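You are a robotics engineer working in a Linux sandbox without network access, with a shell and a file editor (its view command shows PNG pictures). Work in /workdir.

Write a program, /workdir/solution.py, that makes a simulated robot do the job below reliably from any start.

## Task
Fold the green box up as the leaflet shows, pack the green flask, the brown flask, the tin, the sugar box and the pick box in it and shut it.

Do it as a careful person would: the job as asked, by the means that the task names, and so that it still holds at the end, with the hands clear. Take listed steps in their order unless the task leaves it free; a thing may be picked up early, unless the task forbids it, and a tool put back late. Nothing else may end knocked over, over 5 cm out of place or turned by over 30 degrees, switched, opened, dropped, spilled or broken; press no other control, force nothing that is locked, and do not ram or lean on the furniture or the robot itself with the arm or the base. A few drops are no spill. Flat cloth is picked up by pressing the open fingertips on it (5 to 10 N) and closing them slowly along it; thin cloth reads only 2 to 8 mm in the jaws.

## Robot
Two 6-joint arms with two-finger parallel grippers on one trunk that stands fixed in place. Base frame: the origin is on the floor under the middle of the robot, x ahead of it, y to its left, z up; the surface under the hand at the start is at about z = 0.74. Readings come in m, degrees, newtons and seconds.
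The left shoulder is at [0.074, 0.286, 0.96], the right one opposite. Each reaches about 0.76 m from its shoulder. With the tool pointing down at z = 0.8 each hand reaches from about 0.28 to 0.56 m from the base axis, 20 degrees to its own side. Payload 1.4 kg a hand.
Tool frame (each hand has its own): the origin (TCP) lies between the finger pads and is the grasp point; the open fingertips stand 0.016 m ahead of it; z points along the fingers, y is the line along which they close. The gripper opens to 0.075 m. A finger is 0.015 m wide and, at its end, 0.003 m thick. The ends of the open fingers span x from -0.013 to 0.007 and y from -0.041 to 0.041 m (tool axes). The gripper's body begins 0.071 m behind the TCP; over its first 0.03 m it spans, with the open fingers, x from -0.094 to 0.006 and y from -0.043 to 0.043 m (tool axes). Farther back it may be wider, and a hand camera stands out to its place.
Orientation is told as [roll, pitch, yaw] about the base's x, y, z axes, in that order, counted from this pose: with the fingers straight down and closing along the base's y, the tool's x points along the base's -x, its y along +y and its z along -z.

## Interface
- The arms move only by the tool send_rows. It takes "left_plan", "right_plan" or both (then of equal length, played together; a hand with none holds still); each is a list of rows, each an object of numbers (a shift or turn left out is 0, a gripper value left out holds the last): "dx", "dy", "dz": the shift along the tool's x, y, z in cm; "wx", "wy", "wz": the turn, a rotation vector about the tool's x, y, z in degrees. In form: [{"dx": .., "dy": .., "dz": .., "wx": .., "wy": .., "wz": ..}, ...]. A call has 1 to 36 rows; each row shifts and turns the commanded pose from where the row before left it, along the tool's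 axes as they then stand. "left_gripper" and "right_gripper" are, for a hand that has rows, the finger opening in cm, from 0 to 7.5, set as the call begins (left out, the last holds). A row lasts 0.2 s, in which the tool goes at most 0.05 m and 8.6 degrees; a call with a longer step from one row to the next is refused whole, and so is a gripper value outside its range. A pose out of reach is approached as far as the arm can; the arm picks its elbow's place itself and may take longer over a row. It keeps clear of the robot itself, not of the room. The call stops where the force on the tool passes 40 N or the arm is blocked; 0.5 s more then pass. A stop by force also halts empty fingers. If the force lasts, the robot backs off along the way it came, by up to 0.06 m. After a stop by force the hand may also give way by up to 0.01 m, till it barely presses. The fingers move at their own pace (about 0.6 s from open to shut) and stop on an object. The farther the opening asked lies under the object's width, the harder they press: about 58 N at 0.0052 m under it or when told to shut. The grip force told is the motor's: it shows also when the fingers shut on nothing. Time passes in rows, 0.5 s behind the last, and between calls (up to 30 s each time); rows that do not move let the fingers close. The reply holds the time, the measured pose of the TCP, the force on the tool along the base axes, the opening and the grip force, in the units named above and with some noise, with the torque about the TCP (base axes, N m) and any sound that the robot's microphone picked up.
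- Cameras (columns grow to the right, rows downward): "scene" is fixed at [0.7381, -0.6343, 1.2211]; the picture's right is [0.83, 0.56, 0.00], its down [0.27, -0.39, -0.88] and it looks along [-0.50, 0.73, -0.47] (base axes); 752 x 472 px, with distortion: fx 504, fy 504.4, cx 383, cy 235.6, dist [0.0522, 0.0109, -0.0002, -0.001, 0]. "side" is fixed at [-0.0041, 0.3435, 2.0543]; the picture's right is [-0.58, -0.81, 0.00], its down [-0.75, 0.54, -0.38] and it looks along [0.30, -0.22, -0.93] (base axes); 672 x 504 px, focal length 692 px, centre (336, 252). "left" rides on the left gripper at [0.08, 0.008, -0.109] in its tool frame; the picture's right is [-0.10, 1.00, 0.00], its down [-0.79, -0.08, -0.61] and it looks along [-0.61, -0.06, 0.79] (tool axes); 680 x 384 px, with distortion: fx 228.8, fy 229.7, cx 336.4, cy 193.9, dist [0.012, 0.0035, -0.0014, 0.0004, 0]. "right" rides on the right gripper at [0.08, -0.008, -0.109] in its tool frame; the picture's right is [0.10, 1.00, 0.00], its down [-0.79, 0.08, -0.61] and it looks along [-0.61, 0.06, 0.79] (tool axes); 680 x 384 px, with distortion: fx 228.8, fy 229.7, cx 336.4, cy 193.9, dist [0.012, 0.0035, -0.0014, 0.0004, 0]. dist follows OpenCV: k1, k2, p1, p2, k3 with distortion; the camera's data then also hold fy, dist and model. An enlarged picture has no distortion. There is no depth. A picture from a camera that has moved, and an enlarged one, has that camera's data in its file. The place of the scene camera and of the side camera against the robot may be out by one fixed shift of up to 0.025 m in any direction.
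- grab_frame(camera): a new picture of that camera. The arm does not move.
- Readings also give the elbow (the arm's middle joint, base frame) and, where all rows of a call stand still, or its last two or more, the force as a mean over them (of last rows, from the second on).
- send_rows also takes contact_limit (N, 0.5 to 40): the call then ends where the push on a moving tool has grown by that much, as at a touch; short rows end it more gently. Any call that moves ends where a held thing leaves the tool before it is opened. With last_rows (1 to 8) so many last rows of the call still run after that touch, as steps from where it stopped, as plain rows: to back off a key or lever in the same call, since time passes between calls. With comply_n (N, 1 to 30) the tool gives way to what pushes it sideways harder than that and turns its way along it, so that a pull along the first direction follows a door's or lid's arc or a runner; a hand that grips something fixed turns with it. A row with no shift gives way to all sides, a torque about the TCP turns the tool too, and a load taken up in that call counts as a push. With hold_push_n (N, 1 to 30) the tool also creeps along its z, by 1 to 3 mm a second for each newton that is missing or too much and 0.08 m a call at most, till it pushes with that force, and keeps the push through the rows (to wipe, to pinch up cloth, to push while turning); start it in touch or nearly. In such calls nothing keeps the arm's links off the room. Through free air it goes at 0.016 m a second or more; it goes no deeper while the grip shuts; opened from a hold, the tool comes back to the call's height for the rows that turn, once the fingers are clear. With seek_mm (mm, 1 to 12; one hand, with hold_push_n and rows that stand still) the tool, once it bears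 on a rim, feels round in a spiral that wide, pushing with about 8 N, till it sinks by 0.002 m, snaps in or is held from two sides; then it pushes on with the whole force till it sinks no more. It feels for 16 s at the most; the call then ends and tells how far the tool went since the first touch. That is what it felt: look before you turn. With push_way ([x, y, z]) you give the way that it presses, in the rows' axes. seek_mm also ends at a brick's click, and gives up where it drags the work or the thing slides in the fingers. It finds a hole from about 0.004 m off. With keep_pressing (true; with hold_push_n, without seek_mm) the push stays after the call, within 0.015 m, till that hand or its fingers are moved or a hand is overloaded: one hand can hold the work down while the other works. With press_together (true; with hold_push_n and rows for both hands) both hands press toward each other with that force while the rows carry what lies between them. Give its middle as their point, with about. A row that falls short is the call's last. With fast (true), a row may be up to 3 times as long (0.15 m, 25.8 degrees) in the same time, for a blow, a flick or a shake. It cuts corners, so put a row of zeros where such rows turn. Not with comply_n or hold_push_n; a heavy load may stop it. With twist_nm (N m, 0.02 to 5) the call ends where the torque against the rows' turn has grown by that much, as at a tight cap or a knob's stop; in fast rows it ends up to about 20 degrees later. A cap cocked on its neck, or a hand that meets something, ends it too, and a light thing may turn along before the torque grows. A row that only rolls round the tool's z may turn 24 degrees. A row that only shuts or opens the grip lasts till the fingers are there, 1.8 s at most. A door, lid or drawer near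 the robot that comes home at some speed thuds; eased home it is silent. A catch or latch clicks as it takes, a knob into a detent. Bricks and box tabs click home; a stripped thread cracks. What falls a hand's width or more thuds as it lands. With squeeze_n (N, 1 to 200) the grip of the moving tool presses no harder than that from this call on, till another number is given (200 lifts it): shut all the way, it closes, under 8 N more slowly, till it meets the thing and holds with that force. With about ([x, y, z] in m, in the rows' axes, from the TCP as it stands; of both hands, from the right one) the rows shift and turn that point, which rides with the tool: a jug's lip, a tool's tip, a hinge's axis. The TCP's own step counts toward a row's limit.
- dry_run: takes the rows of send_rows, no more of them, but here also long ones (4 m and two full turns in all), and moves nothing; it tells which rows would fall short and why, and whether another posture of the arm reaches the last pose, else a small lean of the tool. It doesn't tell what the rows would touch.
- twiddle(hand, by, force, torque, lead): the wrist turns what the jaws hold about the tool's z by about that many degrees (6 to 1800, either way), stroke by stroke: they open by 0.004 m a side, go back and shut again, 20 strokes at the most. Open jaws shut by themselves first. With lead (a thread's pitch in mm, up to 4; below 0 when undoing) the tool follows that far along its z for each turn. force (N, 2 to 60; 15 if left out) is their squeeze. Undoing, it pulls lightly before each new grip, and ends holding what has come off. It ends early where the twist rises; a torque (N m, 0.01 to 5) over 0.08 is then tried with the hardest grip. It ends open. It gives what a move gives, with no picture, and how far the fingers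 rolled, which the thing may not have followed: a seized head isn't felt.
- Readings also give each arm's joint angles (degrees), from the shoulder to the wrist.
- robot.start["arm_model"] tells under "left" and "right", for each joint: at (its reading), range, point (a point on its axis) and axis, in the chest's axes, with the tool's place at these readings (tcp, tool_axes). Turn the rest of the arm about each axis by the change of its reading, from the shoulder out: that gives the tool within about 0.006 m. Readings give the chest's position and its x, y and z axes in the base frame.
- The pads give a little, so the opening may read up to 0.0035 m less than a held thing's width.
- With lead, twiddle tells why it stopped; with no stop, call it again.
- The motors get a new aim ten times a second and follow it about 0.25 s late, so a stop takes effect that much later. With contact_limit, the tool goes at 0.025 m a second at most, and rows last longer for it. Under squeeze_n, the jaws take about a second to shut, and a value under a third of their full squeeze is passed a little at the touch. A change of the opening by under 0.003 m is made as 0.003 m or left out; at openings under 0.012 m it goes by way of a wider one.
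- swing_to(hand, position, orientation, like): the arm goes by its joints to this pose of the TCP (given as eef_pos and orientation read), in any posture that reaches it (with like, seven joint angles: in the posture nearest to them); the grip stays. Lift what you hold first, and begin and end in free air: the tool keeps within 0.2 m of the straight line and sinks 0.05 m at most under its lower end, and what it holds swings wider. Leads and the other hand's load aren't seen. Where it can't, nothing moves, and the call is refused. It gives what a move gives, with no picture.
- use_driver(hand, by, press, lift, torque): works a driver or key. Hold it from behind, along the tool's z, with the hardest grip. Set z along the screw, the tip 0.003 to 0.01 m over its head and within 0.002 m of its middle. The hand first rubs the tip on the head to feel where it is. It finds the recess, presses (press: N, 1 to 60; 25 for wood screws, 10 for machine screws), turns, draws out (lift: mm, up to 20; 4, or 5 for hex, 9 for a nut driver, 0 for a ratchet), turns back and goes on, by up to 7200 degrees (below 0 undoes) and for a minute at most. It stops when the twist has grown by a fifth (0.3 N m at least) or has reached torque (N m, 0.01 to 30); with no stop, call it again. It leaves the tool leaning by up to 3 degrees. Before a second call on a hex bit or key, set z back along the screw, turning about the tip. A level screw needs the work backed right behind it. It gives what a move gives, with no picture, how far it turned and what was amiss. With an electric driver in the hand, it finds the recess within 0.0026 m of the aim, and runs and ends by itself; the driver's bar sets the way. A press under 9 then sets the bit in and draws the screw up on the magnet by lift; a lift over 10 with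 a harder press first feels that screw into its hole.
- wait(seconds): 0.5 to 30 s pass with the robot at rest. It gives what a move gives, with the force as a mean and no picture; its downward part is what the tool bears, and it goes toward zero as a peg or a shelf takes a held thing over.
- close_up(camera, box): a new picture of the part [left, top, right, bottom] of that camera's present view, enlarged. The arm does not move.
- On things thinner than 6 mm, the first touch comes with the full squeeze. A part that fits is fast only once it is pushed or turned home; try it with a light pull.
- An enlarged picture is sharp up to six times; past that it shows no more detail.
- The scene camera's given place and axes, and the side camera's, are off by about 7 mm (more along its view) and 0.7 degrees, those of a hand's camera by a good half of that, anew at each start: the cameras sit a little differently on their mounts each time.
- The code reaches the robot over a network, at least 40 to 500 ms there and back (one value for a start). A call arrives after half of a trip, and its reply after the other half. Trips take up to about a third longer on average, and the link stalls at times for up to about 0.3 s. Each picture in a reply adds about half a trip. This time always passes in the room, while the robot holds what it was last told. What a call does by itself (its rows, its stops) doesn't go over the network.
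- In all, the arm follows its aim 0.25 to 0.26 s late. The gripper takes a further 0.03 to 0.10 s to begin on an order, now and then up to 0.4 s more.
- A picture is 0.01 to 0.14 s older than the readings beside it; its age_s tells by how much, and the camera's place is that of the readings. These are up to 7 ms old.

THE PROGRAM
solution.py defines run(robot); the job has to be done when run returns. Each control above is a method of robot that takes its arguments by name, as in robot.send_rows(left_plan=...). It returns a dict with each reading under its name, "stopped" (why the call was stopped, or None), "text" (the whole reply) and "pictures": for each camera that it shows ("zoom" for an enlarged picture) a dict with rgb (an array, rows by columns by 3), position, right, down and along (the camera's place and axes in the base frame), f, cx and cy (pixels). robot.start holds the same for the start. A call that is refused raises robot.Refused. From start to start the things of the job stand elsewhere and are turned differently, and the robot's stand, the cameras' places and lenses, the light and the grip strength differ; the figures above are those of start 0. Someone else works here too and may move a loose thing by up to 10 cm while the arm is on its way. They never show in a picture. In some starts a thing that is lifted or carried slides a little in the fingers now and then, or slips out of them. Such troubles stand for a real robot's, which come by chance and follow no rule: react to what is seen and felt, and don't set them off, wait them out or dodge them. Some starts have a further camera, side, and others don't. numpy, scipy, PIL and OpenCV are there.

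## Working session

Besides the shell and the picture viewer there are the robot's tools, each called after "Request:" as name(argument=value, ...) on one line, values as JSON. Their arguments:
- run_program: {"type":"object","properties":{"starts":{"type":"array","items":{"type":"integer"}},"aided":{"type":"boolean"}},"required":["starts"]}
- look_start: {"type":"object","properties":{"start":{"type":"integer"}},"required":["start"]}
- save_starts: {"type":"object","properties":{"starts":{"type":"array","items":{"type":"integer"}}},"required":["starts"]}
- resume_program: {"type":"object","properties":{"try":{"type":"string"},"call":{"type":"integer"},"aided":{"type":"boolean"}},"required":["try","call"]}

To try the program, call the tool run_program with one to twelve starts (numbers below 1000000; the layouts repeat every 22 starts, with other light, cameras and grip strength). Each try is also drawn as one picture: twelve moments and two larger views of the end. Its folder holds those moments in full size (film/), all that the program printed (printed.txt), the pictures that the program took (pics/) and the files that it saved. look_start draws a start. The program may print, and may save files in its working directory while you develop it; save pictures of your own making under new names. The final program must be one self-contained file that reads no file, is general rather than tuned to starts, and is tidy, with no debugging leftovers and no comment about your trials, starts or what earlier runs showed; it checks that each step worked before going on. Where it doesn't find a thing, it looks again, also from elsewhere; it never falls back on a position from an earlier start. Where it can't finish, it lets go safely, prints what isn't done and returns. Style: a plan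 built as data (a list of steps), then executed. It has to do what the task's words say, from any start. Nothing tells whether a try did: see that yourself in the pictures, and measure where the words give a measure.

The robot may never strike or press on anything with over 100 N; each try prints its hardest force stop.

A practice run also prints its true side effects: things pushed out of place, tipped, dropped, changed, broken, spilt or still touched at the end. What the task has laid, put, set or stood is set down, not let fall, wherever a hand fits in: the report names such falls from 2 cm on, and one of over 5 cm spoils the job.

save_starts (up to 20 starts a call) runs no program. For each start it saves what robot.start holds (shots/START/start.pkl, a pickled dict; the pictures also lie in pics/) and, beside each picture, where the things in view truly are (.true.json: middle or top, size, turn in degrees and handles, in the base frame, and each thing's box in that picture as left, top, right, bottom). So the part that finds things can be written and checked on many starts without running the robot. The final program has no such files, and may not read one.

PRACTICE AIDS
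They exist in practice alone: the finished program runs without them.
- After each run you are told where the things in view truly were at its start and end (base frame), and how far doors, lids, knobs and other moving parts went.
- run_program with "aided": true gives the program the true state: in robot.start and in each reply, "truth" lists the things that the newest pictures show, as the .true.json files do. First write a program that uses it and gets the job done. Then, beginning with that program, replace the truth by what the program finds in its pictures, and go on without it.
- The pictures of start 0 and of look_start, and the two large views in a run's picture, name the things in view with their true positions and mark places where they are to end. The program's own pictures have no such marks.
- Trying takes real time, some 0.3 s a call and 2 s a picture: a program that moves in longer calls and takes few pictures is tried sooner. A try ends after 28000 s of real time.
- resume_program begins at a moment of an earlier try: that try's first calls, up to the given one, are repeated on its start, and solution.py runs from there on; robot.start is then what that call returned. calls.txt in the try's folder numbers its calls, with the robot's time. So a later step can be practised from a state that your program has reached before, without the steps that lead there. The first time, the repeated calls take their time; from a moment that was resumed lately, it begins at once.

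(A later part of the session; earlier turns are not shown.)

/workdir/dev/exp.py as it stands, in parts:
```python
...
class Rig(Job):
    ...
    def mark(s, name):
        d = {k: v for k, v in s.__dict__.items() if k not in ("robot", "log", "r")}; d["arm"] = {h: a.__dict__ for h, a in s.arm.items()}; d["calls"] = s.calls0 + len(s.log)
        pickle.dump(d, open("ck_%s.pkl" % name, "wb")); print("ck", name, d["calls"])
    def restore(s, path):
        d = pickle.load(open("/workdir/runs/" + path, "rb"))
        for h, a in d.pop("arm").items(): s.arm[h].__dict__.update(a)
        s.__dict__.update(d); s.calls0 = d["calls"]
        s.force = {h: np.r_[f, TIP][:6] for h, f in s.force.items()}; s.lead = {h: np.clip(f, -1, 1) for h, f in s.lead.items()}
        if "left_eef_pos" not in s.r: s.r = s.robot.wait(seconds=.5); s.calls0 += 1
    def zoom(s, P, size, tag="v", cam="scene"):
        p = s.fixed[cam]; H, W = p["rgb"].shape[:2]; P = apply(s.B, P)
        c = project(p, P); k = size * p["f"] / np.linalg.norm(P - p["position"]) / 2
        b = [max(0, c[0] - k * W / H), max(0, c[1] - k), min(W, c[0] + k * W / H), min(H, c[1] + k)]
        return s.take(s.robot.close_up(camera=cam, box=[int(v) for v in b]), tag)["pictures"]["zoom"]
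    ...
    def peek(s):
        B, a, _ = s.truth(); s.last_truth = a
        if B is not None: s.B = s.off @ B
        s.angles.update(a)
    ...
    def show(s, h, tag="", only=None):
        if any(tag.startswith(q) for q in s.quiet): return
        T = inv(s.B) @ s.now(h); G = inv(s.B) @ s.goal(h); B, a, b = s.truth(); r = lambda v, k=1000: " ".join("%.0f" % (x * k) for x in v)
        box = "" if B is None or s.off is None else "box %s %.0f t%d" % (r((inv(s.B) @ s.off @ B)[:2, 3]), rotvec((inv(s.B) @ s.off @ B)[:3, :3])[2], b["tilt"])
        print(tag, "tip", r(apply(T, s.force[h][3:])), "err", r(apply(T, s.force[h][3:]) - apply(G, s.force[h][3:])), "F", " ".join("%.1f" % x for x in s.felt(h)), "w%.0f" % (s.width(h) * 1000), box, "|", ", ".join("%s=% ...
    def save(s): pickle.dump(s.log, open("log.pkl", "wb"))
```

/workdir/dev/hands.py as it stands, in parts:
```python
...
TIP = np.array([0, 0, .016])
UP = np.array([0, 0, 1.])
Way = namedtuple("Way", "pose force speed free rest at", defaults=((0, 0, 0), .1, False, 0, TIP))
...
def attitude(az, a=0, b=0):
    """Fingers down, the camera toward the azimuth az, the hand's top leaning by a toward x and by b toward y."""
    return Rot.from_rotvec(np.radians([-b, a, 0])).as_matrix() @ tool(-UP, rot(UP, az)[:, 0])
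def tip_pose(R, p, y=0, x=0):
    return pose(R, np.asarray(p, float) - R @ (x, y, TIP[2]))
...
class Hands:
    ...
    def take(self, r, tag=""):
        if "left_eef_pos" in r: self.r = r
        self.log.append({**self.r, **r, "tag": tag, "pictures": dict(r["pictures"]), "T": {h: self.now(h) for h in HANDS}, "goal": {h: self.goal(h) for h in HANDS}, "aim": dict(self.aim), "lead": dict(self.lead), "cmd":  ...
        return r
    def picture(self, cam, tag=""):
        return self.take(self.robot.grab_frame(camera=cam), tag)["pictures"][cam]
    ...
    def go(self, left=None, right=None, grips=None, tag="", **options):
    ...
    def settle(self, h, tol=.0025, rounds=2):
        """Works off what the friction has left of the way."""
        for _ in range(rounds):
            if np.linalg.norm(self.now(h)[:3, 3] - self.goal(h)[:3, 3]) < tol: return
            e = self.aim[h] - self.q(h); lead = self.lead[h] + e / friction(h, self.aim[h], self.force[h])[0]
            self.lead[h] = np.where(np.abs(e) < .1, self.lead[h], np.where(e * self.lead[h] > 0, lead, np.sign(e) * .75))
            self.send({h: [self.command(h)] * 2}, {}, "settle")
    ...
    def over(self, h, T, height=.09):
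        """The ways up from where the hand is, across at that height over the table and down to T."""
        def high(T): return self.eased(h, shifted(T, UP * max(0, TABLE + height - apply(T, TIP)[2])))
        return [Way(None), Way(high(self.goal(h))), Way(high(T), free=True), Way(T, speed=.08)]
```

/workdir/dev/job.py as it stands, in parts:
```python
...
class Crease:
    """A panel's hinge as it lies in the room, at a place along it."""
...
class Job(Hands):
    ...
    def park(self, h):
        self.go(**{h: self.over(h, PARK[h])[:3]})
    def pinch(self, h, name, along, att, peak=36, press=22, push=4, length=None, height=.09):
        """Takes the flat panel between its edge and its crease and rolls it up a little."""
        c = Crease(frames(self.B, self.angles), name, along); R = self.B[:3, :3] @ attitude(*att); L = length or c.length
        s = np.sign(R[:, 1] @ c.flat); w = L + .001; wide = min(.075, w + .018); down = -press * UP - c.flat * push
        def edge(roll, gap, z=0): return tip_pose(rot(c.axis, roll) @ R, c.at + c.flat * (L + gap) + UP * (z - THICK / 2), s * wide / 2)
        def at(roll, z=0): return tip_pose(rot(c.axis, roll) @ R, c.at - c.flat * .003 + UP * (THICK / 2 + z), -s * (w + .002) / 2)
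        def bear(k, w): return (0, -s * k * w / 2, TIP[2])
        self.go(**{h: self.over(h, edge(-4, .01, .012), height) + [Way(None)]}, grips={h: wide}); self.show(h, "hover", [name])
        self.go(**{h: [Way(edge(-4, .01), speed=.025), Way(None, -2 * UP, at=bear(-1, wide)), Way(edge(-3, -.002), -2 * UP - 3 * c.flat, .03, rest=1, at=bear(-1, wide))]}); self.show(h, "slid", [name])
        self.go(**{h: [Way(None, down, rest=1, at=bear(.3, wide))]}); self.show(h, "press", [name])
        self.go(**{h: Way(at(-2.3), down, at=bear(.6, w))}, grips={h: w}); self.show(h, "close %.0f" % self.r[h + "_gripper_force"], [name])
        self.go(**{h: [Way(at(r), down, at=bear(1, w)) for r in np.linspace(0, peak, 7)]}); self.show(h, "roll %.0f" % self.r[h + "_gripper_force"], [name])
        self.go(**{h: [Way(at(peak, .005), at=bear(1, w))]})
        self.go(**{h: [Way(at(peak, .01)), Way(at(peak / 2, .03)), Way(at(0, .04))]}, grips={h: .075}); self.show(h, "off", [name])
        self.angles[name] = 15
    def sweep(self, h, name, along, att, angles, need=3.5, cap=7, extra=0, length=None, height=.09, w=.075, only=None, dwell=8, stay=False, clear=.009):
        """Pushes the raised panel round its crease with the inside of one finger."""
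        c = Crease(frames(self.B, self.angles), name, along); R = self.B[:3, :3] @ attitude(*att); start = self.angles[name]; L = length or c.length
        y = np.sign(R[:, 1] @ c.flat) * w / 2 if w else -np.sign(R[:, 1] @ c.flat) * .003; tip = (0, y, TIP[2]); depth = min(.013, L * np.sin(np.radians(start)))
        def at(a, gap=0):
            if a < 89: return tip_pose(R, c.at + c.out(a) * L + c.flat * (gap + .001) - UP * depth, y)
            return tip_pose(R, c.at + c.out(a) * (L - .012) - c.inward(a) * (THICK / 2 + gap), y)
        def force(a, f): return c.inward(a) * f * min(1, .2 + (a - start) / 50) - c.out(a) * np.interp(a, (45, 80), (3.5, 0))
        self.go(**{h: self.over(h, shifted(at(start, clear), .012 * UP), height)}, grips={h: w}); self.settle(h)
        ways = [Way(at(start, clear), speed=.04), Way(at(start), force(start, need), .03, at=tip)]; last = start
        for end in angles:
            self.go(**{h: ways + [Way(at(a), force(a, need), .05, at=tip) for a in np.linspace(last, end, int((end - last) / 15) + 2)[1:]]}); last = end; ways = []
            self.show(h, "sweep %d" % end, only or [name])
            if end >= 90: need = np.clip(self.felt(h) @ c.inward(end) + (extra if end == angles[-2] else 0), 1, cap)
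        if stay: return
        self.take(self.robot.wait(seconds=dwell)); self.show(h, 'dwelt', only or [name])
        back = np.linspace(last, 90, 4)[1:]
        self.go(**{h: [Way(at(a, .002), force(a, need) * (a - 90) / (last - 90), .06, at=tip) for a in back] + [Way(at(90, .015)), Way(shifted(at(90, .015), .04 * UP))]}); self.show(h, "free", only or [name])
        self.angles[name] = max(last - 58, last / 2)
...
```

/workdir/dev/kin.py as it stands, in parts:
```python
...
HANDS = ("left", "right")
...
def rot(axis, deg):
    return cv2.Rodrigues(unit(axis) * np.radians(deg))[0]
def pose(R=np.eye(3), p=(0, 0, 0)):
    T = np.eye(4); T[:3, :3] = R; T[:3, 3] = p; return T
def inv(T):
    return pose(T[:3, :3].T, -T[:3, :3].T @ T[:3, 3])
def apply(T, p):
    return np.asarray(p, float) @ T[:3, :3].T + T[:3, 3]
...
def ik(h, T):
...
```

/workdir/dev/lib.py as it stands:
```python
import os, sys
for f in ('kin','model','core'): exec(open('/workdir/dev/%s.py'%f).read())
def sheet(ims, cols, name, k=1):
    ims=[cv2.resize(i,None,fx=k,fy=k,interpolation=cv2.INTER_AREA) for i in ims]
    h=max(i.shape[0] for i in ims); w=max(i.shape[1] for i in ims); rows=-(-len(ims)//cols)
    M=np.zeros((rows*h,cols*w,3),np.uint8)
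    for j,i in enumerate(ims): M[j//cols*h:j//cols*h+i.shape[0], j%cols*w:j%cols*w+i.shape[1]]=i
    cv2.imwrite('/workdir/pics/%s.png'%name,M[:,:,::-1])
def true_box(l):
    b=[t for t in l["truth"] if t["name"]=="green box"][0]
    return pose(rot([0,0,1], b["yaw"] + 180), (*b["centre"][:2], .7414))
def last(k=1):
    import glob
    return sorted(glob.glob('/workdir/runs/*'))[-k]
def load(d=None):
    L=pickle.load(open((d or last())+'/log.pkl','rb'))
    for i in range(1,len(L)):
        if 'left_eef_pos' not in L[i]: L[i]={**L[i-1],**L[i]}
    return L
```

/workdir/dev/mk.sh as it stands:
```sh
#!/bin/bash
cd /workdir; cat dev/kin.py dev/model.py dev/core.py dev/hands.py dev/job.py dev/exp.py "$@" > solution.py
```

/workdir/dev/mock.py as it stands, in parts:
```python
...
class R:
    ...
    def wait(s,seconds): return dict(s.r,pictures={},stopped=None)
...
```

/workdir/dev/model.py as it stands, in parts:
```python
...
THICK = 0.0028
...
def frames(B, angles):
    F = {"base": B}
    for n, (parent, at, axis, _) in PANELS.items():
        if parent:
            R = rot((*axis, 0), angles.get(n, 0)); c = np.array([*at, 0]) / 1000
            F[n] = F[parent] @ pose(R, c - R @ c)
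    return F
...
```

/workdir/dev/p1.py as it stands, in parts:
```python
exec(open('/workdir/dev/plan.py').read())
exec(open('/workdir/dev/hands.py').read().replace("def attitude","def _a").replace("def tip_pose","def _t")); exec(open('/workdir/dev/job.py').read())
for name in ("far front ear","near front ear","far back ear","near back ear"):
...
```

Request:
resume_program(try="028_start0", call=67, aided=true)

```text
start 0: the program ran to its end; ended at 319 s after 62 calls; force stops 0; side effects: kit box lid is still touched; picture: runs/029_start0/film.png
truly, at the start (base frame, m): green box middle [0.371, 0.251, 0.741], turned -179.0 degrees; green flask middle [0.387, -0.256, 0.758], turned -86.0 degrees; green box inside top [0.371, 0.249, 0.743], turned -179.0 degrees; brown flask middle [0.311, -0.262, 0.758], turned -86.0 degrees; tin middle [0.519, -0.201, 0.757], turned -86.0 degrees; sugar box middle [0.526, -0.291, 0.758], turned -86.0 degrees; pick box middle [0.456, -0.251, 0.757], turned -86.0 degrees; green box right lid wing middle [0.251, 0.035, 0.741], turned to 0.0 degrees (shut 90.0, open 0.0); green box lid middle [0.373, 0.04, 0.741], turned to 0.0 degrees (shut 90.0, open 0.0); green box right back ear middle [0.239, 0.142, 0.741], turned to 0.0 degrees (shut 90.0, open 0.0); green box back wall middle [0.372, 0.143, 0.741], turned to -0.0 degrees (shut 90.0, open 0.0); green box lid flap middle [0.374, -0.059, 0.741], turned to 0.0 degrees (shut 90.0, open 0.0); kit goods board middle [0.418, -0.254, 0.744], turned -86.0 degrees; green box right side middle [0.238, 0.25, 0.741], turned to 0.0 degrees (shut 90.0, open 0.0); green box left lid wing middle [0.496, 0.038, 0.741], turned to 0.0 degrees (shut 90.0, open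 0.0); green box left back ear middle [0.505, 0.145, 0.741], turned to 0.0 degrees (shut 90.0, open 0.0)
truly, at the end (base frame, m): green box middle [0.408, 0.363, 0.742], turned -180.0 degrees; green flask middle [0.387, -0.256, 0.758], turned -86.0 degrees; green box inside top [0.408, 0.361, 0.743], turned -180.0 degrees; brown flask middle [0.311, -0.262, 0.758], turned -86.0 degrees; tin middle [0.519, -0.201, 0.757], turned -86.0 degrees; sugar box middle [0.526, -0.291, 0.758], turned -86.0 degrees; pick box middle [0.456, -0.251, 0.757], turned -86.0 degrees; green box lid flap middle [0.41, 0.053, 0.742], turned to 0.1 degrees (shut 90.0, open 0.0); green box lid middle [0.41, 0.152, 0.741], turned to 0.0 degrees (shut 90.0, open 0.0); green box right lid wing middle [0.287, 0.147, 0.742], turned to 0.1 degrees (shut 90.0, open 0.0); green box left lid wing middle [0.532, 0.149, 0.742], turned to 0.1 degrees (shut 90.0, open 0.0); green box back wall middle [0.409, 0.255, 0.742], turned to -0.0 degrees (shut 90.0, open 0.0); green box right front ear middle [0.326, 0.445, 0.772], turned to 80.5 degrees (shut 90.0, open 0.0); green box right back ear middle [0.327, 0.279, 0.772], turned to 79.5 degrees (shut 90.0, open 0.0); green box right side middle [0.298, 0.362, 0.768], turned to 82.3 degrees (shut 90.0, open 0.0); green box left back ear middle [0.491, 0.28, 0.772], turned to 79.2 degrees (shut 90.0, open 0.0)
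truly, parts that move: green box right lid wing turns from 90 (shut) to 0 (open) degrees: 0 at the start, 0 to 0.1 on the way, 0.1 at the end; green box lid turns from 90 (shut) to 0 (open) degrees: 0 at the start, 0 to 0.3 on the way, 0 at the end; green box right back ear turns from 90 (shut) to 0 (open) degrees: 0 at the start, -7.2 to 136.9 on the way, 79.5 at the end; green box back wall turns from 90 (shut) to 0 (open) degrees: -0 at the start, -0.3 to 0.2 on the way, -0 at the end; green box lid flap turns from 90 (shut) to 0 (open) degrees: 0 at the start, 0 to 0.1 on the way, 0.1 at the end; green box right side turns from 90 (shut) to 0 (open) degrees: 0 at the start, 0 to 139.5 on the way, 82.3 at the end; green box left lid wing turns from 90 (shut) to 0 (open) degrees: 0 at the start, 0 to 0.1 on the way, 0.1 at the end; green box left back ear turns from 90 (shut) to 0 (open) degrees: 0 at the start, -2 to 136.5 on the way, 79.2 at the end
fork tip 107 124 28 err -1 -1 -1 F -0.3 -0.3 1.1 w4 box 1 1 0 t0 | far=85, far front ear=0
turned tip 78 47 32 err -1 4 1 F 0.0 -0.7 1.8 w4 box 1 1 0 t0 | far=84, far front ear=136
dwelt tip 80 47 32 err 1 3 1 F -0.1 -0.5 1.7 w4 box 1 1 0 t0 | far=84, far front ear=138
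free tip 68 90 86 err 1 4 4 F -0.0 -0.4 -1.5 w14 box 1 1 0 t0 | far=80, far front ear=80
fork tip -110 104 30 err -1 -3 1 F -0.4 0.3 0.9 w4 box 0 0 0 t0 | near=83, near front ear=2
turned tip -92 58 31 err -2 1 1 F 0.3 -0.1 -1.0 w3 box -2 1 1 t0 | near=84, near front ear=138
dwelt tip -92 58 31 err -2 1 0 F 0.2 -0.2 -0.8 w3 box -2 1 1 t0 | near=84, near front ear=139
free tip -81 83 83 err 3 -0 2 F -0.5 0.2 -1.0 w15 box -2 1 1 t0 | near=80, near front ear=81
fork tip -110 -108 30 err -1 -2 1 F 1.0 0.9 -4.3 w5 box 0 0 0 t0 | near=81, near back ear=2
turned tip -88 -53 32 err 2 4 2 F 0.3 -1.2 -1.3 w4 box -2 0 0 t0 | near=85, near back ear=136
dwelt tip -88 -53 32 err 2 4 2 F 0.1 -1.1 -1.0 w4 box -2 0 0 t0 | near=85, near back ear=137
free tip -81 -83 81 err 3 -0 0 F -0.5 -0.2 -0.2 w14 box -2 0 0 t0 | near=83, near back ear=80
fork tip 110 -126 31 err 0 -2 2 F -0.1 0.3 0.1 w5 box 0 1 0 t0 | far=83, far back ear=-0
turned tip 78 -43 33 err -1 0 2 F 0.3 0.1 -0.1 w4 box 6 -0 -1 t0 | far=86, far back ear=135
dwelt tip 80 -42 33 err 1 1 2 F 0.2 -0.0 0.4 w3 box 6 -0 -1 t1 | far=86, far back ear=136
free tip 72 -89 85 err 5 -2 3 F -0.7 0.4 -1.9 w14 box 6 -0 -1 t0 | far=81, far back ear=79
 tip -101 95 180 err -1 -3 1 F -0.2 0.3 -1.1 w14 box 0 0 0 t0 | far back ear=79, near=82, near back ear=80, near front ear=81
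ck ears 110
close 14 tip -25 148 -2 err -0 -2 -3 F 0.3 -3.3 -20.3 w54 box -0 -1 0 t0 | inner=2
roll 0 tip -29 132 -1 err -4 -7 -3 F 0.4 -1.4 -25.1 w50 box 1 -1 0 t0 | inner=2
off tip -25 165 44 err 0 -0 3 F -0.2 -0.0 -0.9 w75 box 2 -1 -1 t0 | inner=2
pinched tip -29 166 44 err 0 -0 3 F -0.2 -0.0 -0.9 w75 box 0 0 0 t0 | front=0, inner=2, top=0
sweep 60 tip -36 145 40 err -11 -23 -2 F 0.6 -0.3 -0.8 w75 box 0 0 0 t0 | front=0, inner=2, top=0
sweep 100 tip -31 117 36 err -6 -20 -2 F -0.0 0.1 -1.9 w75 box 0 0 0 t0 | front=0, inner=2, top=0
sweep 140 tip -26 107 26 err -1 -7 0 F 0.0 0.8 -1.6 w75 box 0 0 0 t0 | front=0, inner=2, top=0
dwelt tip -26 106 25 err -1 -8 -1 F -0.1 0.9 -1.6 w75 box 0 0 0 t0 | front=0, inner=2, top=0
free tip -22 121 80 err 3 -0 2 F -0.4 0.2 -1.1 w75 box 0 0 0 t0 | front=0, inner=2, top=0
swept tip -102 94 181 err 2 -3 3 F -0.5 0.3 -2.4 w75 box 0 0 0 t0 | 
ck inner 128
```

```bash
cd /workdir
python3 - <<'E'
s=open('/workdir/dev/job.py').read()
i=s.index("    def pinch"); j=s.index("    def sweep")
s=s[:i]+'''    def pinch(self, h, name, along, att, peak=36, press=22, push=6, squeeze=10, length=None, height=.09, back=.007, dwell=0):
        """Takes the flat panel between its edge and its crease and rolls it up a little."""
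        c = Crease(frames(self.B, self.angles), name, along); R = self.B[:3, :3] @ attitude(*att); L = length or c.length
        s = np.sign(R[:, 1] @ c.flat); w = L + back; down = -press * UP - c.flat * push
        def edge(roll, gap, z=0): return tip_pose(rot(c.axis, roll) @ R, c.at + c.flat * (L + gap) + UP * (z - THICK / 2), s * w / 2)
        def at(roll, z=0): return tip_pose(rot(c.axis, roll) @ R, c.at + rot(c.axis, roll + 2) @ c.flat * L + UP * (z - THICK / 2 * np.cos(np.radians(roll))), s * (w - .003) / 2)
        def bear(k): return (0, -s * k * w / 2, TIP[2])
        self.go(**{h: self.over(h, edge(-4, .01, .012), height) + [Way(None)]}, grips={h: w}, squeeze_n=200); self.show(h, "hover", [name])
        self.go(**{h: [Way(edge(-4, .01), speed=.025), Way(None, -2 * UP, at=bear(-1)), Way(edge(-3, -.002), -2 * UP - 3 * c.flat, .03, rest=1, at=bear(-1))]}); self.show(h, "slid", [name])
        self.go(**{h: [Way(edge(-3, 0), down, rest=1, at=bear(.5))]}); self.show(h, "press", [name])
        self.go(**{h: Way(None, down, at=bear(.5))}, grips={h: 0}, squeeze_n=squeeze); self.show(h, "close %.0f" % self.r[h + "_gripper_force"], [name])
        self.go(**{h: [Way(at(r), down, at=bear(1)) for r in np.linspace(0, peak, 7)]}); self.show(h, "roll %.0f" % self.r[h + "_gripper_force"], [name])
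        if dwell: self.take(self.robot.wait(seconds=dwell)); self.show(h, "held %.0f" % self.r[h + "_gripper_force"], [name])
        self.go(**{h: [Way(None, at=bear(1)), Way(at(peak, .01)), Way(at(peak / 2, .03)), Way(at(0, .04))]}, grips={h: .075}, squeeze_n=200); self.show(h, "off", [name])
        self.angles[name] = 15
'''+s[j:]
open('/workdir/dev/job.py','w').write(s)
E
cat > dev/e6.py <<'E'
def run(robot):
    g = Rig(robot); g.quiet = ("hover", "slid")
    try:
        g.restore("029_start0/ck_ears.pkl"); g.park("right")
        for name, along, az, kw in (("inner", -.025, 180, dict(length=.0502)), ("far wing", -.215, 90, {}), ("flap", 0, 180, dict(squeeze=12, press=26, push=8)), ("near wing", -.215, 90, dict(squeeze=8))):
            g.picture("side"); g.peek(); g.pinch("left", name, along, (az, 0, 0), **kw)
        g.park("left"); g.picture("side"); g.show("left")
    finally: g.save()
E
bash dev/mk.sh dev/e6.py; python3 dev/mock.py runs/029_start0
```

```text
mock calls 26 rows 247 cpu 1 | last: [' tip -94 96 190 err 6 -2 11 F -0.5 0.9 -8.5 w75  | ']
```

Request:
resume_program(try="029_start0", call=110, aided=true)

```text
start 0: the program crashed; ended at 305 s after 9 calls; force stops 0; side effects: none; picture: runs/030_start0/film.png
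truly, at the start (base frame, m): green box middle [0.371, 0.251, 0.741], turned -179.0 degrees; green flask middle [0.387, -0.256, 0.758], turned -86.0 degrees; green box inside top [0.371, 0.249, 0.743], turned -179.0 degrees; brown flask middle [0.311, -0.262, 0.758], turned -86.0 degrees; tin middle [0.519, -0.201, 0.757], turned -86.0 degrees; sugar box middle [0.526, -0.291, 0.758], turned -86.0 degrees; pick box middle [0.456, -0.251, 0.757], turned -86.0 degrees; green box right lid wing middle [0.251, 0.035, 0.741], turned to 0.0 degrees (shut 90.0, open 0.0); green box lid middle [0.373, 0.04, 0.741], turned to 0.0 degrees (shut 90.0, open 0.0); green box right back ear middle [0.239, 0.142, 0.741], turned to 0.0 degrees (shut 90.0, open 0.0); green box back wall middle [0.372, 0.143, 0.741], turned to -0.0 degrees (shut 90.0, open 0.0); green box lid flap middle [0.374, -0.059, 0.741], turned to 0.0 degrees (shut 90.0, open 0.0); kit goods board middle [0.418, -0.254, 0.744], turned -86.0 degrees; green box right side middle [0.238, 0.25, 0.741], turned to 0.0 degrees (shut 90.0, open 0.0); green box left lid wing middle [0.496, 0.038, 0.741], turned to 0.0 degrees (shut 90.0, open 0.0); green box left back ear middle [0.505, 0.145, 0.741], turned to 0.0 degrees (shut 90.0, open 0.0)
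truly, at the end (base frame, m): green box middle [0.415, 0.346, 0.742], turned -176.0 degrees; green flask middle [0.387, -0.256, 0.758], turned -86.0 degrees; green box inside top [0.415, 0.344, 0.743], turned -176.0 degrees; brown flask middle [0.311, -0.262, 0.758], turned -86.0 degrees; tin middle [0.519, -0.201, 0.757], turned -86.0 degrees; sugar box middle [0.526, -0.291, 0.758], turned -86.0 degrees; pick box middle [0.456, -0.251, 0.757], turned -86.0 degrees; green box inner wall middle [0.402, 0.512, 0.746], turned to 9.6 degrees (shut 90.0, open 0.0); green box wall top middle [0.405, 0.484, 0.742], turned to -0.1 degrees (shut 90.0, open 0.0); green box front wall middle [0.407, 0.454, 0.742], turned to -0.0 degrees (shut 90.0, open 0.0); green box right front ear middle [0.327, 0.423, 0.772], turned to 80.4 degrees (shut 90.0, open 0.0); green box left front ear middle [0.491, 0.435, 0.772], turned to 80.2 degrees (shut 90.0, open 0.0); green box right side middle [0.305, 0.338, 0.768], turned to 82.4 degrees (shut 90.0, open 0.0); green box left side middle [0.525, 0.354, 0.768], turned to 80.6 degrees (shut 90.0, open 0.0); kit goods board middle [0.418, -0.254, 0.744], turned -86.0 degrees; green box right back ear middle [0.34, 0.256, 0.772], turned to 79.4 degrees (shut 90.0, open 0.0)
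truly, parts that move: green box right lid wing turns from 90 (shut) to 0 (open) degrees: 0 at the start, 0 to 0.1 on the way, 0.1 at the end; green box lid turns from 90 (shut) to 0 (open) degrees: 0 at the start, 0 to 0.3 on the way, 0.2 at the end; green box right back ear turns from 90 (shut) to 0 (open) degrees: 0 at the start, -0.6 to 136.9 on the way, 79.4 at the end; green box back wall turns from 90 (shut) to 0 (open) degrees: -0 at the start, -0.3 to 0.2 on the way, -0.3 at the end; green box lid flap turns from 90 (shut) to 0 (open) degrees: 0 at the start, 0 to 0.1 on the way, 0.1 at the end; green box right side turns from 90 (shut) to 0 (open) degrees: 0 at the start, 0 to 85.1 on the way, 82.4 at the end; green box left lid wing turns from 90 (shut) to 0 (open) degrees: 0 at the start, 0 to 0.1 on the way, 0.1 at the end; green box left back ear turns from 90 (shut) to 0 (open) degrees: 0 at the start, -1.3 to 136.5 on the way, 79.3 at the end
Traceback (most recent call last):
  File "solution.py", line 555, in run
    g.picture("side"); g.peek(); g.pinch("left", name, along, (az, 0, 0), **kw)
                                 ~~~~~~~^^^^^^^^^^^^^^^^^^^^^^^^^^^^^^^^^^^^^^^
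  File "solution.py", line 471, in pinch
    self.go(**{h: self.over(h, edge(-4, .01, .012), height) + [Way(None)]}, grips={h: w}, squeeze_n=200); self.show(h, "hover", [name])
    ~~~~~~~^^^^^^^^^^^^^^^^^^^^^^^^^^^^^^^^^^^^^^^^^^^^^^^^^^^^^^^^^^^^^^^^^^^^^^^^^^^^^^^^^^^^^^^^^^^^^
  File "solution.py", line 365, in go
    tracks = {h: self.track(h, w) for h, w in ways.items()}
                 ~~~~~~~~~~^^^^^^
  File "solution.py", line 358, in track
    if min(m for _, m in part) < -3: raise Trouble("the %s hand does not reach so far %s" % (h, np.round(min(part, key=lambda p: p[1])[0])))
                                     ^^^^^^^^^^^^^^^^^^^^^^^^^^^^^^^^^^^^^^^^^^^^^^^^^^^^^^^^^^^^^^^^^^^^^^^^^^^^^^^^^^^^^^^^^^^^^^^^^^^^^^^
<run_path>.Trouble: the left hand does not reach so far [ 22.  84.  14.  83.  87. -69.]
```

```bash
cd /workdir; head -12 runs/030_start0/printed.txt | cut -c1-200
```

```text
Traceback (most recent call last):
  File "solution.py", line 555, in run
    g.picture("side"); g.peek(); g.pinch("left", name, along, (az, 0, 0), **kw)
                                 ~~~~~~~^^^^^^^^^^^^^^^^^^^^^^^^^^^^^^^^^^^^^^^
  File "solution.py", line 471, in pinch
    self.go(**{h: self.over(h, edge(-4, .01, .012), height) + [Way(None)]}, grips={h: w}, squeeze_n=200); self.show(h, "hover", [name])
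    ~~~~~~~^^^^^^^^^^^^^^^^^^^^^^^^^^^^^^^^^^^^^^^^^^^^^^^^^^^^^^^^^^^^^^^^^^^^^^^^^^^^^^^^^^^^^^^^^^^^^
  File "solution.py", line 365, in go
```

```bash
cd /workdir && tail -7 runs/030_start0/printed.txt | cut -c1-200
python3 - <<'E'
exec(open('/workdir/dev/plan.py').read())
for x,y in ((.39,.36),(.41,.36),(.39,.32)):
    B=pose(p=(x,y,.7414))
    for n,p,azs in (("far wing",(.13,-.215,0),(90,270)),("near wing",(-.13,-.215,0),(90,270)),("flap",(0,-.31,0),(180,)),("flap-",(-.05,-.31,0),(180,))):
        for h in HANDS:
            print(x,y,n,h,[(az,np.round(ik(h,B@tip_pose(attitude(az),p))[0]).tolist(),round(ik(h,B@tip_pose(attitude(az),p))[1])) for az in azs])
E
```

```text
  File "solution.py", line 365, in go
    tracks = {h: self.track(h, w) for h, w in ways.items()}
                 ~~~~~~~~~~^^^^^^
  File "solution.py", line 358, in track
    if min(m for _, m in part) < -3: raise Trouble("the %s hand does not reach so far %s" % (h, np.round(min(part, key=lambda p: p[1])[0])))
                                     ^^^^^^^^^^^^^^^^^^^^^^^^^^^^^^^^^^^^^^^^^^^^^^^^^^^^^^^^^^^^^^^^^^^^^^^^^^^^^^^^^^^^^^^^^^^^^^^^^^^^^^^
<run_path>.Trouble: the left hand does not reach so far [ 22.  84.  14.  83.  87. -69.]
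0.39 0.36 far wing left [(90, [23.0, 65.0, 55.0, 59.0, 90.0, -67.0], 29), (270, [14.0, 58.0, 70.0, 52.0, 90.0, 104.0], 14)]
0.39 0.36 far wing right [(90, [41.0, 86.0, 14.0, 80.0, 90.0, 131.0], -75), (270, [47.0, 87.0, 14.0, 80.0, 90.0, -43.0], -136)]
0.39 0.36 near wing left [(90, [45.0, 25.0, 132.0, 23.0, 90.0, -45.0], 43), (270, [29.0, 17.0, 145.0, 18.0, 90.0, 119.0], -1)]
0.39 0.36 near wing right [(90, [63.0, 52.0, 81.0, 47.0, 90.0, 153.0], -35), (270, [68.0, 77.0, 32.0, 71.0, 90.0, -22.0], 7)]
0.39 0.36 flap left [(180, [34.0, 53.0, 80.0, 47.0, 90.0, 34.0], 41)]
0.39 0.36 flap right [(180, [43.0, 69.0, 48.0, 63.0, 90.0, 43.0], 23)]
0.39 0.36 flap- left [(180, [38.0, 45.0, 95.0, 40.0, 90.0, 38.0], 48)]
0.39 0.36 flap- right [(180, [47.0, 59.0, 68.0, 53.0, 90.0, 47.0], 35)]
0.41 0.36 far wing left [(90, [23.0, 72.0, 42.0, 66.0, 90.0, -67.0], 15), (270, [13.0, 63.0, 60.0, 57.0, 90.0, 103.0], 15)]
0.41 0.36 far wing right [(90, [40.0, 86.0, 14.0, 80.0, 90.0, 130.0], -90), (270, [46.0, 87.0, 14.0, 79.0, 90.0, -44.0], -150)]
0.41 0.36 near wing left [(90, [42.0, 27.0, 128.0, 25.0, 90.0, -48.0], 47), (270, [27.0, 20.0, 141.0, 19.0, 90.0, 117.0], 1)]
0.41 0.36 near wing right [(90, [61.0, 54.0, 77.0, 49.0, 90.0, 151.0], -33), (270, [66.0, 86.0, 14.0, 80.0, 90.0, -24.0], -1)]
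0.41 0.36 flap left [(180, [32.0, 56.0, 73.0, 51.0, 90.0, 32.0], 37)]
0.41 0.36 flap right [(180, [42.0, 76.0, 34.0, 70.0, 90.0, 42.0], 8)]
0.41 0.36 flap- left [(180, [36.0, 48.0, 90.0, 43.0, 90.0, 36.0], 45)]
0.41 0.36 flap- right [(180, [45.0, 62.0, 61.0, 56.0, 90.0, 45.0], 32)]
0.39 0.32 far wing left [(90, [27.0, 72.0, 43.0, 66.0, 90.0, -63.0], 16), (270, [18.0, 60.0, 65.0, 55.0, 90.0, 108.0], 10)]
0.39 0.32 far wing right [(90, [38.0, 86.0, 14.0, 80.0, 90.0, 128.0], -50), (270, [44.0, 87.0, 14.0, 80.0, 90.0, -46.0], -108)]
0.39 0.32 near wing left [(90, [50.0, 29.0, 124.0, 26.0, 90.0, -40.0], 51), (270, [37.0, 20.0, 140.0, 20.0, 90.0, 127.0], -9)]
0.39 0.32 near wing right [(90, [61.0, 45.0, 94.0, 40.0, 90.0, 151.0], -33), (270, [66.0, 62.0, 61.0, 57.0, 90.0, -24.0], 31)]
0.39 0.32 flap left [(180, [38.0, 58.0, 70.0, 52.0, 90.0, 38.0], 36)]
0.39 0.32 flap right [(180, [40.0, 61.0, 64.0, 55.0, 90.0, 40.0], 33)]
0.39 0.32 flap- left [(180, [42.0, 50.0, 86.0, 44.0, 90.0, 42.0], 44)]
0.39 0.32 flap- right [(180, [44.0, 52.0, 81.0, 47.0, 90.0, 44.0], 41)]
```

```bash
cd /workdir && grep -n "tip" runs/030_start0/printed.txt | cut -c1-200; python3 - <<'E'
exec(open('/workdir/dev/lib.py').read())
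L=load('runs/030_start0')
for l in L:
    t={x['name']:x for x in l.get('truth',[])}
    print(round(l['time_s'],1), round(l['left_gripper_width']*1000,1), l['left_gripper_force'], t.get('green box',{}).get('centre'), t.get('green box',{}).get('yaw'), t.get('green box inner wall',{}).get('now'), np.round(l['T']['left'][:3,3]*1000), np.round(l['goal']['left'][:3,3]*1000))
E
```

```text
285.4 14.3 0.0 [0.406, 0.364, 0.742] -179.0 -0.0 [298. 448. 937.] [300. 450. 936.]
285.4 14.3 0.0 [0.406, 0.364, 0.742] -179.0 -0.0 [298. 448. 937.] [300. 450. 936.]
289.9 57.2 0.0 [0.406, 0.364, 0.742] -179.0 -0.0 [372. 525. 770.] [374. 528. 770.]
292.2 57.2 0.1 [0.406, 0.357, 0.742] -179.0 -0.0 [373. 509. 759.] [374. 515. 758.]
293.4 57.2 1.5 [0.406, 0.357, 0.742] -179.0 -0.0 [373. 510. 755.] [374. 517. 758.]
299.0 52.5 13.1 [0.406, 0.357, 0.742] -179.0 0.1 [373. 511. 755.] [374. 517. 758.]
301.8 47.6 11.6 [0.413, 0.351, 0.742] -177.0 30.9 [371. 489. 767.] [374. 503. 768.]
304.3 74.6 0.0 [0.415, 0.346, 0.742] -176.0 9.6 [375. 520. 799.] [374. 518. 798.]
304.3 74.6 0.0 [0.415, 0.346, 0.742] -176.0 9.6 [375. 520. 799.] [374. 518. 798.]
```

```bash
cd /workdir && python3 - <<'E'
s=open('/workdir/dev/job.py').read()
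s=s.replace("push=6, squeeze=10,","push=5, squeeze=8.5,")
open('/workdir/dev/job.py','w').write(s)
s=open('/workdir/dev/exp.py').read()
s+='''def guarded(f):
    def run(robot):
        import traceback
        g = Rig(robot)
        try: f(g)
        except Exception as e: print("FAILED", repr(e), [(t.name, t.lineno) for t in traceback.extract_tb(e.__traceback__)][1:4])
        g.save()
    return run
'''
open('/workdir/dev/exp.py','w').write(s)
E
cat > dev/e4.py <<'E'
@guarded
def run(g):
    g.restore("029_start0/ck_ears.pkl")
    g.quiet = ("hover", "slid", "press")
    N = ["front", "top", "inner"]
    g.pinch("left", "inner", -.025, (180, 0, 0), length=.0502); g.picture("side"); g.peek(); g.show("left", "pinched", N)
    g.sweep("left", "inner", -.025, (180, 0, 0), (60, 100, 140), length=.0502, height=.03, only=N); g.park("left"); g.picture("side"); g.peek(); g.show("left", "swept", N)
    g.mark("inner"); g.zoom((0, .1, .02), .25)
    g.pinch("left", "front", -.025, (180, 0, 0), length=.0612); g.picture("side"); g.peek(); g.show("left", "pinched", N)
    g.mark("front0")
    g.sweep("left", "front", -.02, (180, 0, 0), (45, 70, 92), length=.058, height=.03, only=N + ["far", "far front ear"], stay=True, clear=.015)
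    g.mark("front"); g.zoom((0, .08, .03), .2)
E
bash dev/mk.sh dev/e4.py; python3 dev/mock.py runs/029_start0
```

```text
mock calls 26 rows 153 cpu 1 | last: ['ck front 141']
```

Request:
resume_program(try="029_start0", call=110, aided=true)

```text
start 0: the program ran to its end; ended at 350 s after 32 calls; force stops 0; side effects: kit box lid is still touched; picture: runs/031_start0/film.png
truly, at the start (base frame, m): green box middle [0.371, 0.251, 0.741], turned -179.0 degrees; green flask middle [0.387, -0.256, 0.758], turned -86.0 degrees; green box inside top [0.371, 0.249, 0.743], turned -179.0 degrees; brown flask middle [0.311, -0.262, 0.758], turned -86.0 degrees; tin middle [0.519, -0.201, 0.757], turned -86.0 degrees; sugar box middle [0.526, -0.291, 0.758], turned -86.0 degrees; pick box middle [0.456, -0.251, 0.757], turned -86.0 degrees; green box right lid wing middle [0.251, 0.035, 0.741], turned to 0.0 degrees (shut 90.0, open 0.0); green box lid middle [0.373, 0.04, 0.741], turned to 0.0 degrees (shut 90.0, open 0.0); green box right back ear middle [0.239, 0.142, 0.741], turned to 0.0 degrees (shut 90.0, open 0.0); green box back wall middle [0.372, 0.143, 0.741], turned to -0.0 degrees (shut 90.0, open 0.0); green box lid flap middle [0.374, -0.059, 0.741], turned to 0.0 degrees (shut 90.0, open 0.0); kit goods board middle [0.418, -0.254, 0.744], turned -86.0 degrees; green box right side middle [0.238, 0.25, 0.741], turned to 0.0 degrees (shut 90.0, open 0.0); green box left lid wing middle [0.496, 0.038, 0.741], turned to 0.0 degrees (shut 90.0, open 0.0); green box left back ear middle [0.505, 0.145, 0.741], turned to 0.0 degrees (shut 90.0, open 0.0)
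truly, at the end (base frame, m): green box middle [0.406, 0.364, 0.742], turned -179.0 degrees; green flask middle [0.387, -0.256, 0.758], turned -86.0 degrees; green box inside top [0.406, 0.362, 0.743], turned -179.0 degrees; brown flask middle [0.311, -0.262, 0.758], turned -86.0 degrees; tin middle [0.519, -0.201, 0.757], turned -86.0 degrees; sugar box middle [0.526, -0.291, 0.758], turned -86.0 degrees; pick box middle [0.456, -0.251, 0.757], turned -86.0 degrees; green box lid flap middle [0.41, 0.054, 0.742], turned to 0.1 degrees (shut 90.0, open 0.0); green box lid middle [0.409, 0.153, 0.741], turned to 0.0 degrees (shut 90.0, open 0.0); green box right front ear middle [0.324, 0.446, 0.772], turned to 80.6 degrees (shut 90.0, open 0.0); green box right side middle [0.296, 0.362, 0.768], turned to 82.4 degrees (shut 90.0, open 0.0); green box front wall middle [0.405, 0.472, 0.742], turned to -0.0 degrees (shut 90.0, open 0.0); green box right lid wing middle [0.287, 0.148, 0.742], turned to 0.1 degrees (shut 90.0, open 0.0); green box left front ear middle [0.488, 0.448, 0.772], turned to 80.1 degrees (shut 90.0, open 0.0); green box right back ear middle [0.326, 0.279, 0.772], turned to 79.5 degrees (shut 90.0, open 0.0); green box wall top middle [0.405, 0.502, 0.742], turned to 0.1 degrees (shut 90.0, open 0.0)
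truly, parts that move: green box right lid wing turns from 90 (shut) to 0 (open) degrees: 0 at the start, 0 to 0.1 on the way, 0.1 at the end; green box lid turns from 90 (shut) to 0 (open) degrees: 0 at the start, 0 to 0.2 on the way, 0 at the end; green box right back ear turns from 90 (shut) to 0 (open) degrees: 0 at the start, 0 to 79.5 on the way, 79.5 at the end; green box back wall turns from 90 (shut) to 0 (open) degrees: -0 at the start, -0.3 to -0 on the way, -0 at the end; green box lid flap turns from 90 (shut) to 0 (open) degrees: 0 at the start, 0 to 0.1 on the way, 0.1 at the end; green box right side turns from 90 (shut) to 0 (open) degrees: 0 at the start, 0 to 82.4 on the way, 82.4 at the end; green box left lid wing turns from 90 (shut) to 0 (open) degrees: 0 at the start, 0 to 0.1 on the way, 0.1 at the end; green box left back ear turns from 90 (shut) to 0 (open) degrees: 0 at the start, 0 to 79.3 on the way, 79.3 at the end
close 7 tip -25 148 -2 err -0 -2 -3 F 0.1 -4.7 -20.5 w57 box 0 0 0 t0 | inner=0
roll 0 tip -30 124 -4 err -5 -13 -1 F -0.1 0.9 -27.2 w44 box 0 0 0 t0 | inner=-1
off tip -24 168 42 err 1 3 2 F -0.2 -0.7 0.1 w75 box 1 -0 0 t0 | inner=-1
pinched tip -25 168 42 err 1 3 2 F -0.2 -0.7 0.1 w75 box 0 0 0 t0 | front=0, inner=-1, top=1
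sweep 60 tip -34 146 42 err -9 -22 -2 F 0.5 -0.4 -1.4 w75 box 0 0 0 t0 | front=-0, inner=-1, top=1
sweep 100 tip -32 119 36 err -7 -17 -2 F 0.2 -0.8 0.4 w75 box 0 0 0 t0 | front=-0, inner=-1, top=1
sweep 140 tip -29 107 23 err -4 -6 -2 F -0.0 -0.1 1.7 w75 box 0 0 0 t0 | front=-0, inner=-1, top=1
dwelt tip -29 106 23 err -4 -7 -3 F -0.1 -0.1 1.7 w75 box 0 0 0 t0 | front=-0, inner=-1, top=1
free tip -24 120 82 err 1 -0 3 F -0.4 -0.0 0.5 w75 box 0 0 0 t0 | front=-0, inner=-1, top=1
swept tip -101 97 180 err 1 -1 1 F -0.3 -0.0 -0.7 w75 box 0 0 0 t0 | 
ck inner 127
close 5 tip -26 97 -0 err -1 5 -2 F 0.4 -4.9 -20.9 w57 box 0 0 0 t0 | front=-0
roll 0 tip -24 68 -10 err 1 -8 -7 F 0.1 -4.3 -19.1 w32 box 0 0 0 t0 | front=0
off tip -26 112 42 err -1 1 1 F -0.2 -0.7 1.8 w75 box -1 0 0 t0 | front=0
pinched tip -25 112 42 err -1 1 1 F -0.2 -0.7 1.8 w75 box 0 0 0 t0 | front=0, inner=-0, top=0
ck front0 135
sweep 45 tip -29 99 39 err -9 -24 -2 F 0.4 -0.6 -0.5 w75 box 0 0 0 t0 | far front ear=80, front=-0, inner=-0, top=0
sweep 70 tip -26 84 54 err -6 -19 -1 F 0.3 -0.0 -0.8 w75 box 0 0 0 t0 | far front ear=80, front=-0, inner=-0, top=0
sweep 92 tip -26 62 44 err -6 -20 -2 F -0.0 0.1 0.4 w75 box 0 0 0 t0 | far front ear=80, front=-0, top=0
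ck front 141
```

```bash
cd /workdir && python3 - <<'E'
exec(open('/workdir/dev/lib.py').read())
for run in ('028','029','030','031'):
    L=load('runs/%s_start0'%run); print(run)
    for i,l in enumerate(L):
        T=l['T']['left']; G=l['goal']['left']; B=l['B']; f=l['force']['left']
        if f[2]<-1.5 and T[2,3]<.775 and abs(G[2,1])<.7:
            X=inv(B)@T; Y=inv(B)@G; w=l['left_gripper_width']
            a,b=apply(X,(0,-w/2,.016))*1000,apply(X,(0,w/2,.016))*1000
            t={x['name'][10:]:x.get('now') for x in l.get('truth',[])}
            print(' ',i,'roll %.1f goal %.1f'%(np.degrees(np.arcsin(X[2,1])),np.degrees(np.arcsin(Y[2,1]))),'w %.1f F %.1f'%(w*1000,l['left_gripper_force']),'tips',np.round(a),np.round(b),'load',np.round(f[:3]),round(f[4]*1000),{k:round(v) for k,v in t.items() if v and abs(v)>1 and k in('inner wall','wall top','left side','right side')})
E
```

```text
028
  2 roll -3.6 goal -3.0 w 72.3 F 1.7 tips [-84. -17.   4.] [-156.  -17.   -0.] load [ 3.  0. -2.] 36 {}
  3 roll -3.0 goal -3.0 w 72.0 F 0.1 tips [-85. -15.   2.] [-157.  -16.   -1.] load [  4.   0. -22.] -11 {}
  4 roll -2.7 goal -2.3 w 56.4 F 13.9 tips [-99. -13.   1.] [-155.  -14.   -1.] load [  4.   0. -22.] -16 {}
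  5 roll 34.4 goal 36.0 w 52.8 F 0.0 tips [-98. -14.   1.] [-142.  -15.   31.] load [  4.   0. -22.] -27 {'right side': 12}
  20 roll 3.6 goal 3.0 w 72.0 F 1.4 tips [155. -19.  -1.] [ 84. -18.   3.] load [-3. -0. -2.] -36 {}
  21 roll 3.4 goal 3.0 w 72.0 F 0.7 tips [154. -18.  -7.] [ 82. -18.  -3.] load [ -4.  -0. -22.] 11 {}
  22 roll 3.9 goal 2.3 w 55.9 F 10.9 tips [151. -18.  -7.] [ 95. -18.  -3.] load [ -4.  -0. -22.] 16 {}
  23 roll -33.1 goal -36.0 w 54.1 F 0.8 tips [137. -19.  24.] [ 92. -19.  -5.] load [ -4.  -0. -22.] 27 {'left side': 41}
  73 roll -2.8 goal -3.0 w 74.9 F 0.1 tips [-28. 115.   3.] [-28. 190.  -0.] load [-0. -3. -2.] 38 {'inner wall': 1, 'wall top': 1}
  74 roll -2.6 goal -3.0 w 74.9 F 0.0 tips [-27. 116.  -2.] [-27. 190.  -5.] load [ -0.  -4. -22.] -11 {}
  75 roll -2.3 goal -2.3 w 60.3 F 13.2 tips [-28. 130.  -2.] [-28. 190.  -4.] load [ -0.  -4. -22.] -17 {'wall top': 1}
  76 roll 33.6 goal 36.0 w 58.2 F 1.3 tips [-29. 126.  -2.] [-28. 175.  30.] load [ -0.  -4. -22.] -29 {'inner wall': 15, 'wall top': 27}
029
  44 roll -2.6 goal -3.0 w 69.4 F 1.2 tips [-25. 121.   3.] [-25. 190.  -0.] load [ 0. -3. -2.] 35 {}
  45 roll -2.5 goal -3.0 w 69.4 F 0.7 tips [-25. 121.  -1.] [-25. 190.  -4.] load [  0.  -4. -22.] -10 {}
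  46 roll -1.9 goal -2.3 w 53.6 F 14.0 tips [-25. 136.  -1.] [-25. 190.  -3.] load [  0.  -4. -22.] -15 {'inner wall': 2}
  47 roll 32.2 goal 36.0 w 49.9 F 0.1 tips [-29. 133.  -0.] [-31. 175.  26.] load [  0.  -4. -22.] -26 {'inner wall': 2}
030
  3 roll -3.1 goal -3.0 w 57.2 F 0.1 tips [-26. 127.   3.] [-26. 184.   0.] load [ 0. -3. -2.] 29 {'right side': 82, 'left side': 80}
  4 roll -3.3 goal -3.0 w 57.2 F 1.5 tips [-27. 127.  -1.] [-27. 184.  -4.] load [  0.  -6. -22.] -14 {'right side': 82, 'left side': 80}
  5 roll -3.4 goal -3.0 w 52.5 F 13.1 tips [-26. 131.  -1.] [-27. 183.  -4.] load [  0.  -6. -22.] -14 {'right side': 82, 'left side': 80}
  6 roll 33.4 goal 36.0 w 47.6 F 11.6 tips [-28. 126.  -1.] [-29. 165.  25.] load [  0.  -6. -22.] -29 {'inner wall': 31, 'wall top': 5, 'right side': 82, 'left side': 84}
031
  1 roll -2.7 goal -3.0 w 57.5 F 1.4 tips [-25. 133.   3.] [-25. 190.   0.] load [ 0. -3. -2.] 29 {}
  2 roll -2.6 goal -3.0 w 57.5 F 1.6 tips [-25. 133.  -1.] [-25. 191.  -4.] load [  0.  -5. -22.] -14 {}
  3 roll -2.6 goal -3.0 w 56.9 F 7.0 tips [-25. 134.  -1.] [-25. 191.  -4.] load [  0.  -5. -22.] -14 {}
  4 roll 31.8 goal 36.0 w 44.2 F 0.1 tips [-30. 129.  -1.] [-32. 167.  23.] load [  0.  -5. -22.] -29 {}
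  19 roll -2.1 goal -3.0 w 68.9 F 0.4 tips [-25.  74.   5.] [-25. 143.   3.] load [ 0. -3. -2.] 34 {'right side': 82}
  20 roll -2.0 goal -3.0 w 68.6 F 0.5 tips [-26.  74.   2.] [-26. 143.  -1.] load [  0.  -5. -22.] -17 {'right side': 82}
  21 roll -0.6 goal -3.0 w 56.9 F 5.3 tips [-26.  85.  -0.] [-25. 142.  -1.] load [  0.  -5. -22.] -17 {'right side': 82}
  22 roll 34.2 goal 36.0 w 32.2 F 0.1 tips [-24.  83.   0.] [-25. 110.  18.] load [  0.  -5. -22.] -34 {'right side': 82}
```

```bash
cd /workdir && python3 - <<'E'
s=open('/workdir/dev/job.py').read()
i=s.index("    def pinch"); j=s.index("    def sweep")
s=s[:i]+'''    def pinch(self, h, name, along, att, peak=40, press=25, push=0, squeeze=11, length=None, height=.09, dwell=0):
        """Takes the flat panel between its edge and its crease and rolls it up a little."""
        c = Crease(frames(self.B, self.angles), name, along); R = self.B[:3, :3] @ attitude(*att); L = length or c.length
        s = np.sign(R[:, 1] @ c.flat); wide, w = min(.075, L + .02), L + .005; down = -press * UP - c.flat * push
        def at(roll, w, back, z=0): return tip_pose(rot(c.axis, roll) @ R, c.at - c.flat * back + UP * (THICK / 2 + z), -s * w / 2)
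        def bear(k, w): return (0, -s * k * w / 2, TIP[2])
        back = (wide - L) / 2
        self.go(**{h: self.over(h, at(-3, wide, back, .012), height) + [Way(None)]}, grips={h: wide}, squeeze_n=200); self.settle(h); self.show(h, "hover", [name])
        self.go(**{h: [Way(at(-3, wide, back), speed=.025), Way(None, -press * UP, rest=1, at=bear(.3, wide))]}); self.show(h, "press", [name])
        self.go(**{h: Way(at(-3.5, w, .006), down, at=bear(.45, w))}, grips={h: w}); self.show(h, "close %.0f" % self.r[h + "_gripper_force"], [name])
        self.go(**{h: [Way(at(r, w, .005), down, at=bear(1, w)) for r in np.linspace(-3, peak, 8)]}, grips={h: 0}, squeeze_n=squeeze); self.show(h, "roll %.0f" % self.r[h + "_gripper_force"], [name])
        if dwell: self.take(self.robot.wait(seconds=dwell)); self.show(h, "held %.0f" % self.r[h + "_gripper_force"], [name])
        self.go(**{h: [Way(None, at=bear(1, w)), Way(at(peak, w, .005, .01)), Way(at(peak / 2, w, .005, .03)), Way(at(0, w, .005, .04))]}, grips={h: .075}, squeeze_n=200); self.show(h, "off", [name])
        self.angles[name] = 15
'''+s[j:]
open('/workdir/dev/job.py','w').write(s)
E
cat > dev/e6.py <<'E'
@guarded
def run(g):
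    g.restore("020_start0/ck_flat.pkl"); g.park("right"); g.quiet = ("hover", "press")
    for name, along, az, kw in (("far wing", -.21, 270, {}), ("inner", -.025, 180, dict(length=.0502)), ("flap", 0, 180, {}), ("near wing", -.215, 90, {}), ("far", -.02, 270, {}), ("near", -.02, 270, {})):
        g.picture("side"); g.peek()
        try: g.pinch("left", name, along, (az, 0, 0), **kw)
        except Trouble as e: print(e)
    g.park("left"); g.picture("side"); g.show("left")
E
bash dev/mk.sh dev/e6.py; python3 dev/mock.py runs/020_start0
```

```text
mock calls 45 rows 531 cpu 2 | last: [' tip -288 -107 105 err -197 -209 -74 F -23.1 21.6 124.1 w75  | ']
```

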